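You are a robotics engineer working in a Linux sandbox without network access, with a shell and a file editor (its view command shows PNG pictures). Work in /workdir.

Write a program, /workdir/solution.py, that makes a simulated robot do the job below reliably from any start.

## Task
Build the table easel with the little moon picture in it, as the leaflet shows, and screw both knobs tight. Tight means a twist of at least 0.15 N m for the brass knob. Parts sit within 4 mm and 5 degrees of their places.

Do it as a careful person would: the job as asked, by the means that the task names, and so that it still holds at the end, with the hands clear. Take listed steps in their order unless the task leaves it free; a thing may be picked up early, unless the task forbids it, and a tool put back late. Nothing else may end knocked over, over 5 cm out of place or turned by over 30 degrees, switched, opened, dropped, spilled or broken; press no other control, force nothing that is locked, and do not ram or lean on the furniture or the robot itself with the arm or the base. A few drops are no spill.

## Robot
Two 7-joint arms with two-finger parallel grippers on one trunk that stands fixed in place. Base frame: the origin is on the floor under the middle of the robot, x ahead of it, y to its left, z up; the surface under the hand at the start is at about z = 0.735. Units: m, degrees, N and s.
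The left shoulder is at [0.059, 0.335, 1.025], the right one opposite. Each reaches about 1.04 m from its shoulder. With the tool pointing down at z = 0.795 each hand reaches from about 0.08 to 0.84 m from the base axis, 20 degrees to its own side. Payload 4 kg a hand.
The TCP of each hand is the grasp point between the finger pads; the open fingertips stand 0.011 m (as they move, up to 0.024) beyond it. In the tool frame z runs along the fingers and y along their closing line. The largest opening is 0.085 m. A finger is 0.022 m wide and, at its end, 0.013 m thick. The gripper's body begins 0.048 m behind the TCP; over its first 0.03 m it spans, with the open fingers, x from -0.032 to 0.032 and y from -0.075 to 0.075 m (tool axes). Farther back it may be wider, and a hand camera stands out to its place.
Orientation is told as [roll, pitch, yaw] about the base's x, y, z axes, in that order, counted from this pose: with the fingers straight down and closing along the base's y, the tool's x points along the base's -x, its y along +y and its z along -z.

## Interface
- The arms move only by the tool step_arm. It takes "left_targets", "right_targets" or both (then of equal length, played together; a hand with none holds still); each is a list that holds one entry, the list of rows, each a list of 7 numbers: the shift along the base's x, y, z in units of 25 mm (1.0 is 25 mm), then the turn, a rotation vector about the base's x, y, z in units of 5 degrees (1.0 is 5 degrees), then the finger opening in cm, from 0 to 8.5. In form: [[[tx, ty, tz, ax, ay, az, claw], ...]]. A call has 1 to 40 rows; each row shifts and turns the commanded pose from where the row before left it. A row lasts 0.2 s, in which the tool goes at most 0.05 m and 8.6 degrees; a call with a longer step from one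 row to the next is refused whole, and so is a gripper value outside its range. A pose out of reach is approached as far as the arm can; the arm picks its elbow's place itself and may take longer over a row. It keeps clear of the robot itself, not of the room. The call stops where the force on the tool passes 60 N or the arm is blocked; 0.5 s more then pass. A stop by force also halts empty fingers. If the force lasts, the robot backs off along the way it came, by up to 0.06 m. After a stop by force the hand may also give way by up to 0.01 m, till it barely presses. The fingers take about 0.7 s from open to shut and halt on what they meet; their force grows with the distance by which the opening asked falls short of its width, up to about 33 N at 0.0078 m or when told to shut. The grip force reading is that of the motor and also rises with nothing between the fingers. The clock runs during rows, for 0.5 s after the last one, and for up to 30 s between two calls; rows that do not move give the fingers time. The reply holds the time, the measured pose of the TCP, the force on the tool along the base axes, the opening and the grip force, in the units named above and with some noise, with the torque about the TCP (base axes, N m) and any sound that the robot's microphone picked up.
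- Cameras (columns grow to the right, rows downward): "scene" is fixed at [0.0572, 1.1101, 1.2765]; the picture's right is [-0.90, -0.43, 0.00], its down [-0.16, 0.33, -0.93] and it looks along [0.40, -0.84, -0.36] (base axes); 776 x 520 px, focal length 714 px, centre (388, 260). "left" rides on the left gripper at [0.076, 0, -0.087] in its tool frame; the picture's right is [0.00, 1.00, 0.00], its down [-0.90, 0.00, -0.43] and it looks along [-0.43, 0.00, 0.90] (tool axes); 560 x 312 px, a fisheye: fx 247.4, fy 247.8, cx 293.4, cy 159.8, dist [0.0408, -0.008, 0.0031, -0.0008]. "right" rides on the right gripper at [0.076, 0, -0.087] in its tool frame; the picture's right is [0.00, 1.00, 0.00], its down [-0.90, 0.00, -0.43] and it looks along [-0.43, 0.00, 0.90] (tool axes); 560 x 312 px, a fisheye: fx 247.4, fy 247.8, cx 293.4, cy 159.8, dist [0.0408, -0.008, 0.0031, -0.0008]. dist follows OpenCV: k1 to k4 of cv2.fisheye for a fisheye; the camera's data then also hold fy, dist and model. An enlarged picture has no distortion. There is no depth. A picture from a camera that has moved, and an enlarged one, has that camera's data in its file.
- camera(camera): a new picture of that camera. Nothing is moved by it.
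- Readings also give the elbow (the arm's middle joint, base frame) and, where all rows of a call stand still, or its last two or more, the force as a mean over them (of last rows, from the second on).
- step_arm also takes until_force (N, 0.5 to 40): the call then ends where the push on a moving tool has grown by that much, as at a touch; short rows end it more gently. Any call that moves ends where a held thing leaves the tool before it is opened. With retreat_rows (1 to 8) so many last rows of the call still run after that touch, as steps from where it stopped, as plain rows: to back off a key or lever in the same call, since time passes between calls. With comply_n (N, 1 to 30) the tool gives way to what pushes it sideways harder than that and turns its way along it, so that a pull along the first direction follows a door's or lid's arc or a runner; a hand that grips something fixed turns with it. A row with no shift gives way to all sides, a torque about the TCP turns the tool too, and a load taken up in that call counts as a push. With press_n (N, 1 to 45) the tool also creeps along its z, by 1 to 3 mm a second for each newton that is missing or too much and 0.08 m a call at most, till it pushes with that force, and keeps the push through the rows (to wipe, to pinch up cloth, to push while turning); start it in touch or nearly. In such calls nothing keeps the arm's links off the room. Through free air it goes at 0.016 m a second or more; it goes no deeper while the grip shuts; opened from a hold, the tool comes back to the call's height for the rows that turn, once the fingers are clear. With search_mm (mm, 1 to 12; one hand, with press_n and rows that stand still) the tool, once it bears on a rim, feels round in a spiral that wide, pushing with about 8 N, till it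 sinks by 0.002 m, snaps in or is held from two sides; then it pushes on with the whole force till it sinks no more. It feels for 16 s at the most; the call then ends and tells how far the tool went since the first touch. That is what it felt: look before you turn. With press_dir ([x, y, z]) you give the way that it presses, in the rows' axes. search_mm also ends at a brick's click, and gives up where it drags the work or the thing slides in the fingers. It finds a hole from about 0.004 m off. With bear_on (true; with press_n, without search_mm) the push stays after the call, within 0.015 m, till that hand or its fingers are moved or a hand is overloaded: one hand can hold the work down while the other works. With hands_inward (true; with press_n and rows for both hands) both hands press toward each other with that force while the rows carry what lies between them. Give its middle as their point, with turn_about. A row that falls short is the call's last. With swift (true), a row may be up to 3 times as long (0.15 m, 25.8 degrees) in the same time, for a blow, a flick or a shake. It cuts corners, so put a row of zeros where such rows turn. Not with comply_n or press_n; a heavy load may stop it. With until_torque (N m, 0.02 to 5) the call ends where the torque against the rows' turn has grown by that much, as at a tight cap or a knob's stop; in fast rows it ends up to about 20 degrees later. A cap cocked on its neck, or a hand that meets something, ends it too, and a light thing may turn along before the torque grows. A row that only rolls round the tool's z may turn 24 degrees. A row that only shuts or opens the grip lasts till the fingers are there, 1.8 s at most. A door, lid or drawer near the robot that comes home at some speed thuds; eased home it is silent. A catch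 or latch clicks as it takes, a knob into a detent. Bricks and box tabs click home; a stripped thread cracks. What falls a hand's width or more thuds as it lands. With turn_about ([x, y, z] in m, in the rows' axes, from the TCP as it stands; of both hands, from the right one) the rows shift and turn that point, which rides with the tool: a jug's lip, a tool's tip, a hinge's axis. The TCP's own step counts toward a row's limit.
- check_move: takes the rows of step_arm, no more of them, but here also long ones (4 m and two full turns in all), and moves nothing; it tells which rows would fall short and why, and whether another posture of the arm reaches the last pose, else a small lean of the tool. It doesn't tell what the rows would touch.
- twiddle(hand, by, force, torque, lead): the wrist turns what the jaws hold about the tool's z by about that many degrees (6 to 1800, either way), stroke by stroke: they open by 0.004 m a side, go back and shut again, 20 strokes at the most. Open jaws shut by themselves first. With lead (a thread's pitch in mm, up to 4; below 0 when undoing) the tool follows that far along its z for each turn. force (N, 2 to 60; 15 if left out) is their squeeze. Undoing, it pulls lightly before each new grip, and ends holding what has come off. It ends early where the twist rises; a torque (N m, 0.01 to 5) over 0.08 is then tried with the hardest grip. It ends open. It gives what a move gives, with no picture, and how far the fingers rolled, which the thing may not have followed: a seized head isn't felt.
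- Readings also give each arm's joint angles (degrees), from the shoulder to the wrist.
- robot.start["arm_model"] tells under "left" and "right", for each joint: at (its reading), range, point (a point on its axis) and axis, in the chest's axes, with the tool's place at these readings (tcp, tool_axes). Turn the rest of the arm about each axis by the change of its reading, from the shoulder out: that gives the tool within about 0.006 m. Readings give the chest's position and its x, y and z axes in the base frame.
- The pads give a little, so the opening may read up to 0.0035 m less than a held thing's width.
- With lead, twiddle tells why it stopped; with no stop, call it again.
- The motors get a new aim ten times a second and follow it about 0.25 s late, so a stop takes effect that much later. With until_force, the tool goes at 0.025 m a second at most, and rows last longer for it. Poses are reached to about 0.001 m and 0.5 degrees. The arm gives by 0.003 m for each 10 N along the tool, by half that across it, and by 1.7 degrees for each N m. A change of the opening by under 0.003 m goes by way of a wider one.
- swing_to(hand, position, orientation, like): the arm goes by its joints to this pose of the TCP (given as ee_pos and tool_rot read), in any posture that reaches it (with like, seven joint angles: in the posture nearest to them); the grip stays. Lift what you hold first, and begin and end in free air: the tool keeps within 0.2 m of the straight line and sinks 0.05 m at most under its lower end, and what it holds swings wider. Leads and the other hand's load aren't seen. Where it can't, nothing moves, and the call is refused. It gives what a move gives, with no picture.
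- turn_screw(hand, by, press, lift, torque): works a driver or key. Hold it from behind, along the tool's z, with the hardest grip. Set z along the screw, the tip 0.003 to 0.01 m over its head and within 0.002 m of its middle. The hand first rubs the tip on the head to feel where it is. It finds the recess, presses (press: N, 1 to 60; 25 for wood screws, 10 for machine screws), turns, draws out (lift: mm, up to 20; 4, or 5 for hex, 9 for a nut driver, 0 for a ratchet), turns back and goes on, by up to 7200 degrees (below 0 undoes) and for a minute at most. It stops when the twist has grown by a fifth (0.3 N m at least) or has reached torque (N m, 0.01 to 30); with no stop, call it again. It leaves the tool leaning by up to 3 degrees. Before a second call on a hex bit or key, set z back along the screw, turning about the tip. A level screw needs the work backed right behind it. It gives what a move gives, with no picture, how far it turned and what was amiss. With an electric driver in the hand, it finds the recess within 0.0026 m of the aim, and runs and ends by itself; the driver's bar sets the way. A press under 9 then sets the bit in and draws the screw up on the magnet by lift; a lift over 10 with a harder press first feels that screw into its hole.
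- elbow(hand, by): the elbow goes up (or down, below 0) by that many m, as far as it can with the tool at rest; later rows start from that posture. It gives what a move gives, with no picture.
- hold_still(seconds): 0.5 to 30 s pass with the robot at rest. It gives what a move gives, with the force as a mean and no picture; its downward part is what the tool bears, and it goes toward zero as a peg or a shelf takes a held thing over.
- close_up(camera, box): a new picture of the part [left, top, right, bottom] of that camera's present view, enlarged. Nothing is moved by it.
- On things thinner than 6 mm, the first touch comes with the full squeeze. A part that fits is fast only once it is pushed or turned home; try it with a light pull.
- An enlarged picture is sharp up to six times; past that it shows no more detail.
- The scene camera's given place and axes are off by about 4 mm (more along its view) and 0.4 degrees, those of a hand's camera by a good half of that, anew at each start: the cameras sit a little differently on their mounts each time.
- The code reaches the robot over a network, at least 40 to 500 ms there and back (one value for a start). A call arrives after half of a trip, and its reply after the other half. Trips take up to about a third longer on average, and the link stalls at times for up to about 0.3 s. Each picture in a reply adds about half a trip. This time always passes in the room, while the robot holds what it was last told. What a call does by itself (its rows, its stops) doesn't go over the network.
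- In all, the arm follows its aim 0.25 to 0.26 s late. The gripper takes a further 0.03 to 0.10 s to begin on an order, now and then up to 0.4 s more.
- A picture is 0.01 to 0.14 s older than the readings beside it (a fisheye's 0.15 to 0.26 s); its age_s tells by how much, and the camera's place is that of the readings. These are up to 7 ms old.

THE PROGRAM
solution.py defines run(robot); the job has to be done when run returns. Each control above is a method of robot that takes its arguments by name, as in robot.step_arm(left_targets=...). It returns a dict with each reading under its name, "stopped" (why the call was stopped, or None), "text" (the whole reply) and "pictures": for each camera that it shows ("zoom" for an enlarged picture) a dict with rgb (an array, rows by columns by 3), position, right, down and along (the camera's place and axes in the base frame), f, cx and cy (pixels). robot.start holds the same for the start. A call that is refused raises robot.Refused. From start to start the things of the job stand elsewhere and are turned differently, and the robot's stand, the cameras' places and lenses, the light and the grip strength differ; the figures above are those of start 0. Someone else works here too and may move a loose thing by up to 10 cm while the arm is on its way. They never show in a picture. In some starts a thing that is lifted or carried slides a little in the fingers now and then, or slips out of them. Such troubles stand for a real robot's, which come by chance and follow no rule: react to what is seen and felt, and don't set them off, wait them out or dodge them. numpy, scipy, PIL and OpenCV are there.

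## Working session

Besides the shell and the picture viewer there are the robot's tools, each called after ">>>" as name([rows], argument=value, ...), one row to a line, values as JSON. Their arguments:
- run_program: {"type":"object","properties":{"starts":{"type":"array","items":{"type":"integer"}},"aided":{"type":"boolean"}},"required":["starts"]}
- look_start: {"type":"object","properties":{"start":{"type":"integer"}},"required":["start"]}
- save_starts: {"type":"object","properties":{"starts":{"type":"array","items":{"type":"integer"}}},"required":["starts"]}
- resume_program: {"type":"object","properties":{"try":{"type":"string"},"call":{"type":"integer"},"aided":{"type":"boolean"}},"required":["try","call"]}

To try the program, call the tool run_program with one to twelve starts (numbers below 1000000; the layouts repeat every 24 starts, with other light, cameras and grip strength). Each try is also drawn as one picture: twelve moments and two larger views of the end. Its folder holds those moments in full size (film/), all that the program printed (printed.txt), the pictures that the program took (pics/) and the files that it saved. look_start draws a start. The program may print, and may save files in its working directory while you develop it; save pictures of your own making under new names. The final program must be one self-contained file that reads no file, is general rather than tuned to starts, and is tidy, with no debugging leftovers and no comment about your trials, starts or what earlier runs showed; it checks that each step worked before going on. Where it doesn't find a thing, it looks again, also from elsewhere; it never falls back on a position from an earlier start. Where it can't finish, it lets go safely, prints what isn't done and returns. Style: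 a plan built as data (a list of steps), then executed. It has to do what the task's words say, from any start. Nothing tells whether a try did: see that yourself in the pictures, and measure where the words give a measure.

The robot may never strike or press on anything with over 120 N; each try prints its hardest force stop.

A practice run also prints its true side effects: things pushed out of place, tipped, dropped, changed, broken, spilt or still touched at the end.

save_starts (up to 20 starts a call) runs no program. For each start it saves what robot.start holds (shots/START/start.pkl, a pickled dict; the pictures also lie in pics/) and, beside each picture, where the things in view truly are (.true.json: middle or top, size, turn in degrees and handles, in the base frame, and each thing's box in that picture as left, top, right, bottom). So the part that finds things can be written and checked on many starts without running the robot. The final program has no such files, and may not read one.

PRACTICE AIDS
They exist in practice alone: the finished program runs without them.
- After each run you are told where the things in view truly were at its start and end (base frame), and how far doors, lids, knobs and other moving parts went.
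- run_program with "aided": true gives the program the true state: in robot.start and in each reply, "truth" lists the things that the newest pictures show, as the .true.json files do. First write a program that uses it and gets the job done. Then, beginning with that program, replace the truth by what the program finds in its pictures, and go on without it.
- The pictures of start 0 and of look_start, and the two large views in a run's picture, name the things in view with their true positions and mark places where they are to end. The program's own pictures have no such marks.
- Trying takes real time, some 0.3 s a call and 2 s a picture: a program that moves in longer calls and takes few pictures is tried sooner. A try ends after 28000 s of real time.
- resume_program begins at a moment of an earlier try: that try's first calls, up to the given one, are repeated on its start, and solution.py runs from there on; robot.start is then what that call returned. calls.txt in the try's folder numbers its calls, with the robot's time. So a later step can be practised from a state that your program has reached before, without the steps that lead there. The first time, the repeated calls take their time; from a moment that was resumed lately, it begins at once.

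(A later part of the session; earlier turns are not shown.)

View /tmp/m.png

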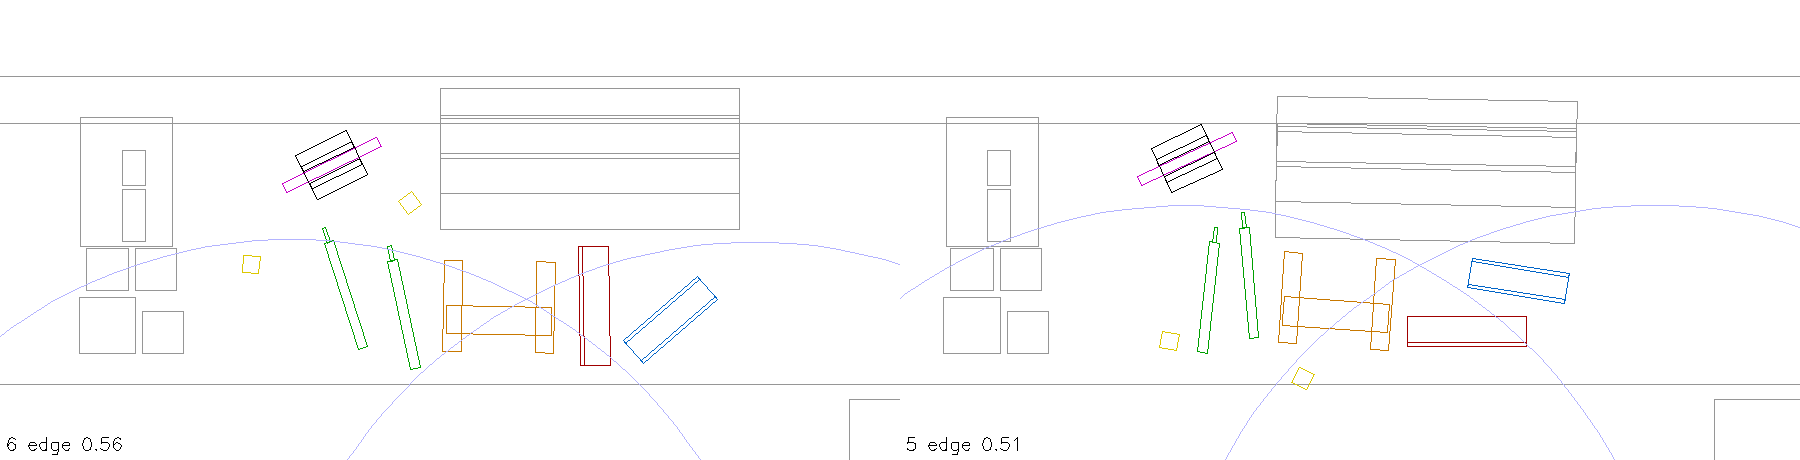

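```bash
cd /workdir/dev; export OMP_NUM_THREADS=1; cat > prof.py <<'EOF'
from kin import *
import signal,cProfile,pstats
class TO(Exception): pass
def h(*a): raise TO('timeout')
signal.signal(signal.SIGALRM,h); signal.alarm(int(sys.argv[2]))
pr=cProfile.Profile(); pr.enable(); w=sim(int(sys.argv[1])); pr.disable()
st=pstats.Stats(pr); rows=sorted(st.stats.items(),key=lambda kv:-kv[1][3])[:24]
for (f,l,n),(cc,nc,tt,ct,_) in rows: print('%-22s %8d %.1f %.1f'%(n,nc,tt,ct))
EOF
python3 prof.py 6 120 | cut -c1-400
```

```text
6 FAIL timeout <mount/next_move/choose/first/<genexpr>/choose_staging/choose_shift/first/<genexpr>/suitable/suits/choose_mounting/first/<genexpr>/choose_move/first/<genexpr>/rehearse_move/route/rehearse/<genexpr>/gap/einsum/h> led:R0/0*(18,-233,0) bas:R22/22*(12,-30,179) sw0 el3 t84 cpu120
sim                           1 0.0 120.0
<built-in method builtins.next>      125 0.0 116.7
first                        61 0.0 116.5
next_move                     3 0.0 116.4
mount                         1 0.0 109.1
choose                        1 0.0 109.0
<genexpr>                     3 0.0 109.0
choose_mounting              15 0.0 106.9
choose_move                  34 0.0 106.4
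<genexpr>                    43 0.0 104.0
<genexpr>                    37 0.0 103.9
route                       247 0.3 97.4
choose_shift                  5 0.0 96.8
rehearse_move               230 0.0 96.5
<genexpr>                    10 0.0 96.5
choose_staging                1 0.0 89.4
suitable                     54 0.0 88.0
suits                        13 0.0 87.4
rehearse                   3282 0.0 76.9
gap                      135046 12.8 73.4
<built-in method builtins.any>     4740 0.1 67.6
<genexpr>                117187 0.6 66.7
einsum                   135046 0.2 48.6
<built-in method numpy._core._multiarray_umath.c_einsum>   135046 48.4 48.4
```

```bash
cd /workdir/dev; export OMP_NUM_THREADS=1; cat > w6.py <<'EOF'
from kin import *
import why,plan_view
s=6
r=Fake(pickle.load(open(f'/workdir/shots/{s}/start.pkl','rb'))); work=r.work=Workplace(r); work.note=[]
setup(work,layout(s))
for k in range(2): place_base(work)
review(work)
for m in work.all(MAST): why.explain_mount(work,MASTS,m)
cv2.imwrite('/tmp/m.png',plan_view.draw(work,'6'))
EOF
python3 w6.py | cut -c1-330
```

```text
base [0.663 0.   ] 90.0 mast [0.578 0.149]
    1 no route to pick (689,172,821 lean11 az-168 tw-168) 0.04725781910521118 ['row 0/8 joint j=[159 -18 163  86  -6  58   8]', 'row 13/44 joint j=[157 -33 143  79  16  63  89]']
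    2 no route to pick (675,170,820 lean0 az9 tw-168) 0.04191229231373819 ['row 0/8 joint j=[159 -18 163  86  -6  58   8]', 'row 16/44 joint j=[156 -34 138  83  23  58 106]']
    5 no route to pick (674,169,821 lean11 az-168 tw-168) 0.04574819423461743 ['row 0/8 joint j=[159 -18 163  86  -6  58   8]', 'row 14/44 joint j=[157 -34 141  79  18  63  95]']
    10 no route to pick (695,174,820 lean0 az9 tw-168) 0.04266313028481088 ['row 0/8 joint j=[159 -18 163  86  -6  58   8]', 'row 15/44 joint j=[156 -34 140  82  21  58 100]']
left [159. -18. 163.  86.  -6.  58.   8.] {'pick reach': 76, 'put reach': 52, 'static ok': 14, 'put strain': 13, 'put room+base+mast+knob': 6, 'put base': 8, 'put room': 3, 'put room+base': 8}
right [-13.  18. -10.  85.  -8.  58.   6.] {'pick reach': 180}
    1 no route to pick (689,172,821 lean11 az-168 tw-168) 0.04725781910521118 ['row 0/8 joint j=[159 -18 163  86  -6  58   8]', 'row 13/44 joint j=[157 -33 143  79  16  63  89]']
    21 no route to pick (689,172,821 lean11 az-168 tw12) 0.04725781910521118 ['row 0/22 joint j=[159 -18 163  86  -6  58   8]', 'row 0/25 joint j=[159 -18 163  86  -6  58   8]']
    21 no route to pick (689,172,821 lean11 az-168 tw12) 0.04725781910521118 ['row 0/22 joint j=[159 -18 163  86  -6  58   8]', 'row 0/25 joint j=[159 -18 163  86  -6  58   8]']
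    26 no route to pick (674,169,821 lean11 az-168 tw12) 0.04574819423461743 ['row 0/22 joint j=[159 -18 163  86  -6  58   8]', 'row 0/25 joint j=[159 -18 163  86  -6  58   8]']
left [159. -18. 163.  86.  -6.  58.   8.] {'pick reach': 76, 'put reach': 52, 'static ok': 7, 'put strain': 18, 'put room': 17, 'put room+mast+knob': 4, 'put room+mast': 6}
right [-13.  18. -10.  85.  -8.  58.   6.] {'pick reach': 180}
base [0.663 0.   ] 90.0 mast [0.608 0.224]
    1 no route to pick (716,259,821 lean11 az-162 tw-162) 0.024212368604303015 ['row 0/8 joint j=[159 -18 163  86  -6  58   8]', 'row 13/43 joint j=[155 -35 143  77  16  64  92]']
    2 no route to pick (703,255,820 lean0 az67 tw-162) 0.05 ['row 0/7 joint j=[159 -18 163  86  -6  58   8]', 'row 15/43 joint j=[153 -34 140  81  21  59 104]']
    5 no route to pick (702,254,821 lean11 az-162 tw-162) 0.034425763654200525 ['row 0/7 joint j=[159 -18 163  86  -6  58   8]', 'row 13/43 joint j=[154 -34 142  78  16  63  92]']
    10 no route to pick (722,261,820 lean0 az67 tw-162) 0.04689999999999995 ['row 0/8 joint j=[159 -18 163  86  -6  58   8]', 'row 14/43 joint j=[154 -34 141  80  19  59  98]']
left [159. -18. 163.  86.  -6.  58.   8.] {'pick reach': 76, 'put reach': 52, 'static ok': 14, 'put strain': 13, 'put room+base+knob': 2, 'put base': 8, 'put room+base+mast+knob': 4, 'put room': 3, 'put room+base': 5, 'put room+base+mast': 3}
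right [-13.  18. -10.  85.  -8.  58.   6.] {'pick reach': 180}
    1 no route to pick (716,259,821 lean11 az-162 tw-162) 0.024212368604303015 ['row 0/8 joint j=[159 -18 163  86  -6  58   8]', 'row 13/43 joint j=[155 -35 143  77  16  64  92]']
    21 no route to pick (716,259,821 lean11 az-162 tw17) 0.05 ['row 0/21 joint j=[159 -18 163  86  -6  58   8]', 'row 0/26 joint j=[159 -18 163  86  -6  58   8]']
    21 no route to pick (716,259,821 lean11 az-162 tw17) 0.05 ['row 0/21 joint j=[159 -18 163  86  -6  58   8]', 'row 0/26 joint j=[159 -18 163  86  -6  58   8]']
    26 no route to pick (702,254,821 lean11 az-162 tw17) 0.05 ['row 0/21 joint j=[159 -18 163  86  -6  58   8]', 'row 0/26 joint j=[159 -18 163  86  -6  58   8]']
left [159. -18. 163.  86.  -6.  58.   8.] {'pick reach': 76, 'put reach': 52, 'static ok': 7, 'put strain': 18, 'put room': 16, 'put room+knob': 1, 'put room+mast+knob': 3, 'put room+mast': 7}
right [-13.  18. -10.  85.  -8.  58.   6.] {'pick reach': 180}
```

```bash
cd /workdir; cat > /tmp/ed.py <<'EOF'
import sys; sys.path.insert(0,'dev')
from sub import sub
sub('src/30_arms.py',"self.claw, self.mount, self.park, self.posture, self.stance = OPEN, np.zeros(6), None, None, 0.0","self.claw, self.mount, self.park, self.posture, self.stance = OPEN, np.zeros(6), None, EASY_POSTURE, 0.0")
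sub('src/30_arms.py',"HAND_BODY = ","EASY_POSTURE = np.array([0.0, 5.0, 5.0, 100.0, -10.0, 55.0, 10.0])\nHAND_BODY = ")
sub('src/40_workplace.py','''        if arm.posture is None:
            arm.posture = arm.joints
''','')
sub('src/40_workplace.py','''                       like=arm.posture.tolist())
''','''                       like=EASY_POSTURE.tolist())
            arm.posture = arm.joints
''')
sub('dev/kin.py',"a=s.arms[hand]; a.joints=np.array(like); a.pose=frame(position,Rotation.from_euler('xyz',orientation,degrees=True).as_matrix())@DOWN;","a=s.arms[hand]; a.joints=np.array(like); a.pose=frame(position,Rotation.from_euler('xyz',orientation,degrees=True).as_matrix())@DOWN\n        for g in glide(a.forward(a.joints)[0],a.pose,step=.01,angle=2): a.joints=a.step(a.joints,g)\n        if os.environ.get('V'): print(hand,a.joints.round(),round(a.droop(a.joints)))\n        pass;")
EOF
python3 /tmp/ed.py; ./build.sh; cd dev; python3 -c "
from kin import *
for s in range(20):
    r=Fake(pickle.load(open(f'/workdir/shots/{s}/start.pkl','rb'))); w=r.work=Workplace(r); w.note=[]; j=[a.joints.round().astype(int) for a in w.arms]; setup(w,layout(s))
    print(s,'%.2f'%w.edge,*j,'->',*[a.joints.round().astype(int) for a in w.arms],r.swings)
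"; grep -h swing_to ../runs/025*/trace.txt | head -3 | cut -c1-420; ./kall.sh kin.py 6 1
```

```text
0 0.46 [ -7  16 -20  86   6  79 167] [  7  35 -33  72  18  79 141] -> [  5   4  14 102 -15  56  14] [ -5   5   3 102 -14  56  13] 0
1 0.31 [-24  39 -70  86  37  81 132] [ -6  32 -46  75  23  82 142] -> [  8 -17  15 120  -7  58   9] [-11 -16   2 120 -14  59  17] 0
2 0.56 [-29  40 -65  80  36  82 145] [ -4  17 -40  81  11  85 144] -> [ -1  18   6  85 -15  59  12] [ -9  18  -4  85 -10  58   8] 0
3 0.41 [ -8  20 -26  91   9  70 161] [ -2  20 -39  86  13  79 142] -> [  4  -2  12 109 -13  55  14] [ -6  -2   3 109 -13  56  14] 0
4 0.46 [ 12  21 -26  76   9  86 142] [-25  33 -65  84  30  82 140] -> [  4   4  13 102 -15  56  14] [ -2   4   7 102 -14  56  14] 0
5 0.51 [  23   40   65   74  -36   86 -142] [ 33  16 -12  84   3  81 135] -> [-25  13 -23  93  -6  56   5] [ 16  12  28  95 -20  58  18] 0
6 0.56 [131 -44  96  91  44  85 142] [ -3  32 -41  78  21  78 142] -> [ -2  18   6  85 -14  59  12] [-11  18  -8  85  -9  58   7] 1
7 0.46 [-12  28 -43  85  19  74 148] [  8  23 -32  83  12  78 139] -> [-12   5  -5 101 -13  55  12] [ -1   5   7 102 -14  56  14] 0
8 0.41 [-15  32 -53  82  26  79 141] [  0  32 -35  79  18  75 144] -> [  0  -2   9 109 -13  55  14] [ -5  -2   4 109 -13  56  14] 0
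9 0.56 [-20  22 -45  80  15  84 156] [-22  32 -61  82  28  82 140] -> [-13  18  -9  85  -8  58   7] [ -1  18   7  85 -15  59  12] 0
10 0.46 [-32  25 -77  89  24  85 134] [-10  33 -48  82  25  76 140] -> [-14   5  -6 101 -12  55  12] [-17   5 -10 101 -12  55  11] 0
11 0.46 [ -8  14 -39  84   8  85 150] [-18  28 -47  89  21  72 148] -> [ -7   5   1 102 -13  56  13] [-15   5  -8 101 -12  55  12] 0
12 0.46 [ -4  30 -40  75  19  82 145] [-36  38 -79  90  37  83 135] -> [-10   5  -3 102 -13  55  12] [ -5   5   3 102 -14  56  13] 0
13 0.46 [-14  24 -60  81  20  86 135] [-31  29 -68  80  27  89 145] -> [-23   5 -17 101 -11  55  11] [ -4   4   5 102 -14  56  13] 0
14 0.51 [-10  13 -39  88   8  82 151] [  4  34 -35  76  19  76 142] -> [ -8  11  -2  94 -12  56  11] [ -7  11  -1  94 -12  56  11] 0
15 0.46 [ -3  18 -39  85  12  80 143] [-14  29 -46  85  21  74 146] -> [ -7   5   1 102 -13  55  13] [-15   5  -7 101 -12  55  12] 0
16 0.46 [ -8  27 -40  77  17  82 149] [-12  29 -45  83  21  76 146] -> [ -9   5  -2 102 -13  55  12] [-14   5  -7 101 -12  55  12] 0
17 0.36 [-15  25 -60  87  22  81 134] [-27  32 -67  82  29  85 141] -> [-22  -9  -9 114 -16  58  19] [  1  -9  10 115 -12  56  13] 0
18 0.46 [-25  18 -46  81  13  86 160] [  6  21 -34  82  12  81 140] -> [-14   5  -6 101 -12  55  12] [ -3   5   5 102 -14  56  13] 0
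19 0.51 [ -6  24 -31  81  12  78 154] [-19  33 -58  83  28  80 140] -> [ -4  11   4  94 -14  57  12] [ -2  11   6  94 -14  57  13] 0
36 t88.3 swing_to {'hand': 'left', 'position': [0.447, 0.331, 1.069], 'orientation': [8.991, 19.821, -177.562], 'like': [-9.8, -2.3, -1.1, 108.2, -13.1, 56.2, 13.7]}  L n0 p[446.7, 330.5, 1068.9] r[8.8, 20.1, -177.6] F[0.5, 0.3, 0.5] T[0.0, 0.01, 0.01] w85.1   <attempt/action/find_parts/calibrate/park>
48 t117.9 swing_to {'hand': 'right', 'position': [0.447, -0.331, 1.069], 'orientation': [-8.991, 19.821, 177.562], 'like': [-16.4, -1.8, -6.2, 108.5, -14.4, 55.5, 15.3]}  R n0 p[446.9, -331.0, 1068.8] r[-9.1, 19.8, 177.5] F[0.2, -0.6, -0.3] T[0.01, 0.0, 0.03] w85.4   <attempt/action/find_parts/calibrate/park>
128 t297.4 swing_to {'hand': 'left', 'position': [0.447, 0.331, 1.069], 'orientation': [8.991, 19.821, -177.562], 'like': [-9.8, -2.3, -1.1, 108.2, -13.1, 56.2, 13.7]}  L n0 p[446.5, 331.0, 1068.8] r[8.8, 19.7, -177.7] F[0.1, 0.5, -1.1] T[-0.03, 0.01, 0.01] w85.3   <attempt/action/mount/review/park>
1 ok mas:L25/65 mas:L11/78 led:R0/10 hol:R29/29*(-40,-43,0) pic:L0/10 bar:R14/18 kno:L0/10 kno:L20/20*(6,-25,0) kno:R0/10 hol:R29/29*(40,43,0) sw4 el5 t589 cpu73
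6 FAIL loop <> led:R0/0*(-6,-30,44) led:R0/0*(20,-19,0) mas:L0/0*(11,34,0) led:R0/0*(-20,20,0) led:R0/0*(20,-20,0) led:R0/0*(-20,20,0) led:R0/0*(20,-20,0) led:R0/0*(-20,20,0) led:R0/0*(20,-20,0) led:R0/0*(-20,20,0) led:R0/0*(20,-20,0) led:R0/0*(-20,20,0) led:R0/0*(20,-20,0) led:R0/0*(-20,20,0) led:R0/0*(20,-20,0) led:R0/0*(-20,2
```

```bash
cd /workdir; cat > /tmp/ed.py <<'EOF'
import sys; sys.path.insert(0,'dev')
from sub import sub
f='src/50_handling.py'
s=open(f).read()
a=s.index("def choose_clearing("); b=s.index("def check_loose(")
new='''def make_room(work, wanted, bystanders):
    """A move that takes one of these parts out of the way of a wanted move; that move itself if none is in its way."""
    arm, load = wanted.arm, work.load(wanted.part)
    poses = picking(wanted.part.pose, wanted.grip, wanted.rise) + placing(wanted.target, wanted.grip, wanted.way)
    needed = Boxes.join(hand_boxes(OPEN).at(pose) for pose in poses) + load.at(wanted.target)

    def spares(part):
        with work.without([other for other in bystanders if other is not part]):
            obstacles = work.obstacles(arm, wanted.part)
        return (work.load(part).at(part.pose).gap(load.at(wanted.target)) > 0.007
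                and room_to_open(arm, wanted.grip, poses, obstacles) and rehearse_move(wanted, load, obstacles))

    in_the_way = [part for part in bystanders if not spares(part)]
    return first(choose_shift(work, part, lambda: part.boxes().gap(needed) > 0.025 and spares(part))
                 for part in in_the_way) if in_the_way else wanted


def choose_clearing(work, subject, choose):
    """A move that sets aside a part which keeps `choose` from finding a move for the subject, or None."""
    bystanders = sorted((part for part in work.loose() if not subject.rides(part)),
                        key=lambda part: part.boxes().gap(subject.boxes(), 0.3) + 0.2 * (part.shape is HOLDER))
    for count in range(1, len(bystanders) + 1):
        with work.without(bystanders[:count]):
            wanted = choose()
        if wanted:
            return make_room(work, wanted, bystanders[:count])
    return None


'''
open(f,'w').write(s[:a]+new+s[b:])
sub('src/10_geometry.py','''        offset = self.poses[:, None, :3, 3] - other.poses[None, :, :3, 3]
        local = np.einsum('nmi,mij->nmj', offset, other.poses[:, :3, :3])
        outside = np.linalg.norm(np.maximum(np.abs(local) - other.halves, 0), axis=2)
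        i, j = np.nonzero(outside - np.linalg.norm(self.halves, axis=1)[:, None] < enough)
''','''        offset = self.poses[None, :, :3, 3] - other.poses[:, None, :3, 3]
        outside = np.maximum(np.abs(offset @ other.poses[:, :3, :3]) - other.halves[:, None], 0)
        j, i = np.nonzero(outside ** 2 @ np.ones(3) < (np.linalg.norm(self.halves, axis=1) + enough) ** 2)
''')
sub('src/10_geometry.py',"np.abs(offset[i, j][:, None] @ axes)","np.abs(offset[j, i][:, None] @ axes)")
EOF
python3 /tmp/ed.py; ./build.sh; cd dev; export OMP_NUM_THREADS=1; python3 prof.py 6 300 | cut -c1-400
```

```text
6 ok bas:L22/22*(12,9,179) mas:L11/78 mas:L11/88 led:R0/0*(-6,-30,44) led:R0/10 hol:L29/29*(-122,11,0) pic:L0/10 bar:R0/10 kno:L0/10 kno:L35/35*(-88,3,0) kno:L0/10 hol:L29/29*(122,-11,0) sw3 el5 t657 cpu47
sim                           1 0.0 47.7
mount                        10 0.0 37.5
aim                          28 0.6 27.4
carry_out                     7 0.0 18.5
line_up                       7 0.0 16.3
watch                        26 0.0 16.1
<built-in method builtins.next>      266 0.0 15.9
first                        92 0.0 14.4
next_move                    12 0.0 11.0
route                       124 0.0 10.8
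pick                         12 0.0 10.7
pick_up                      12 0.0 10.6
watch_across                  7 0.0 9.7
rehearse                    437 0.0 9.3
step                       7561 1.5 8.7
choose                       10 0.0 8.0
<genexpr>                    23 0.0 8.0
choose_shift                  5 0.0 7.5
viewpoint                 36906 1.4 7.4
<genexpr>                     9 0.0 7.2
follow                      341 0.2 6.9
spin                     178401 1.6 6.7
strain                    22983 0.4 5.9
gap                       21038 3.2 5.6
```

```bash
cd /workdir; cp -r src /tmp/src_v2; ./build.sh dev "MOST_TRIES=5"
```

```text
(no output)
```

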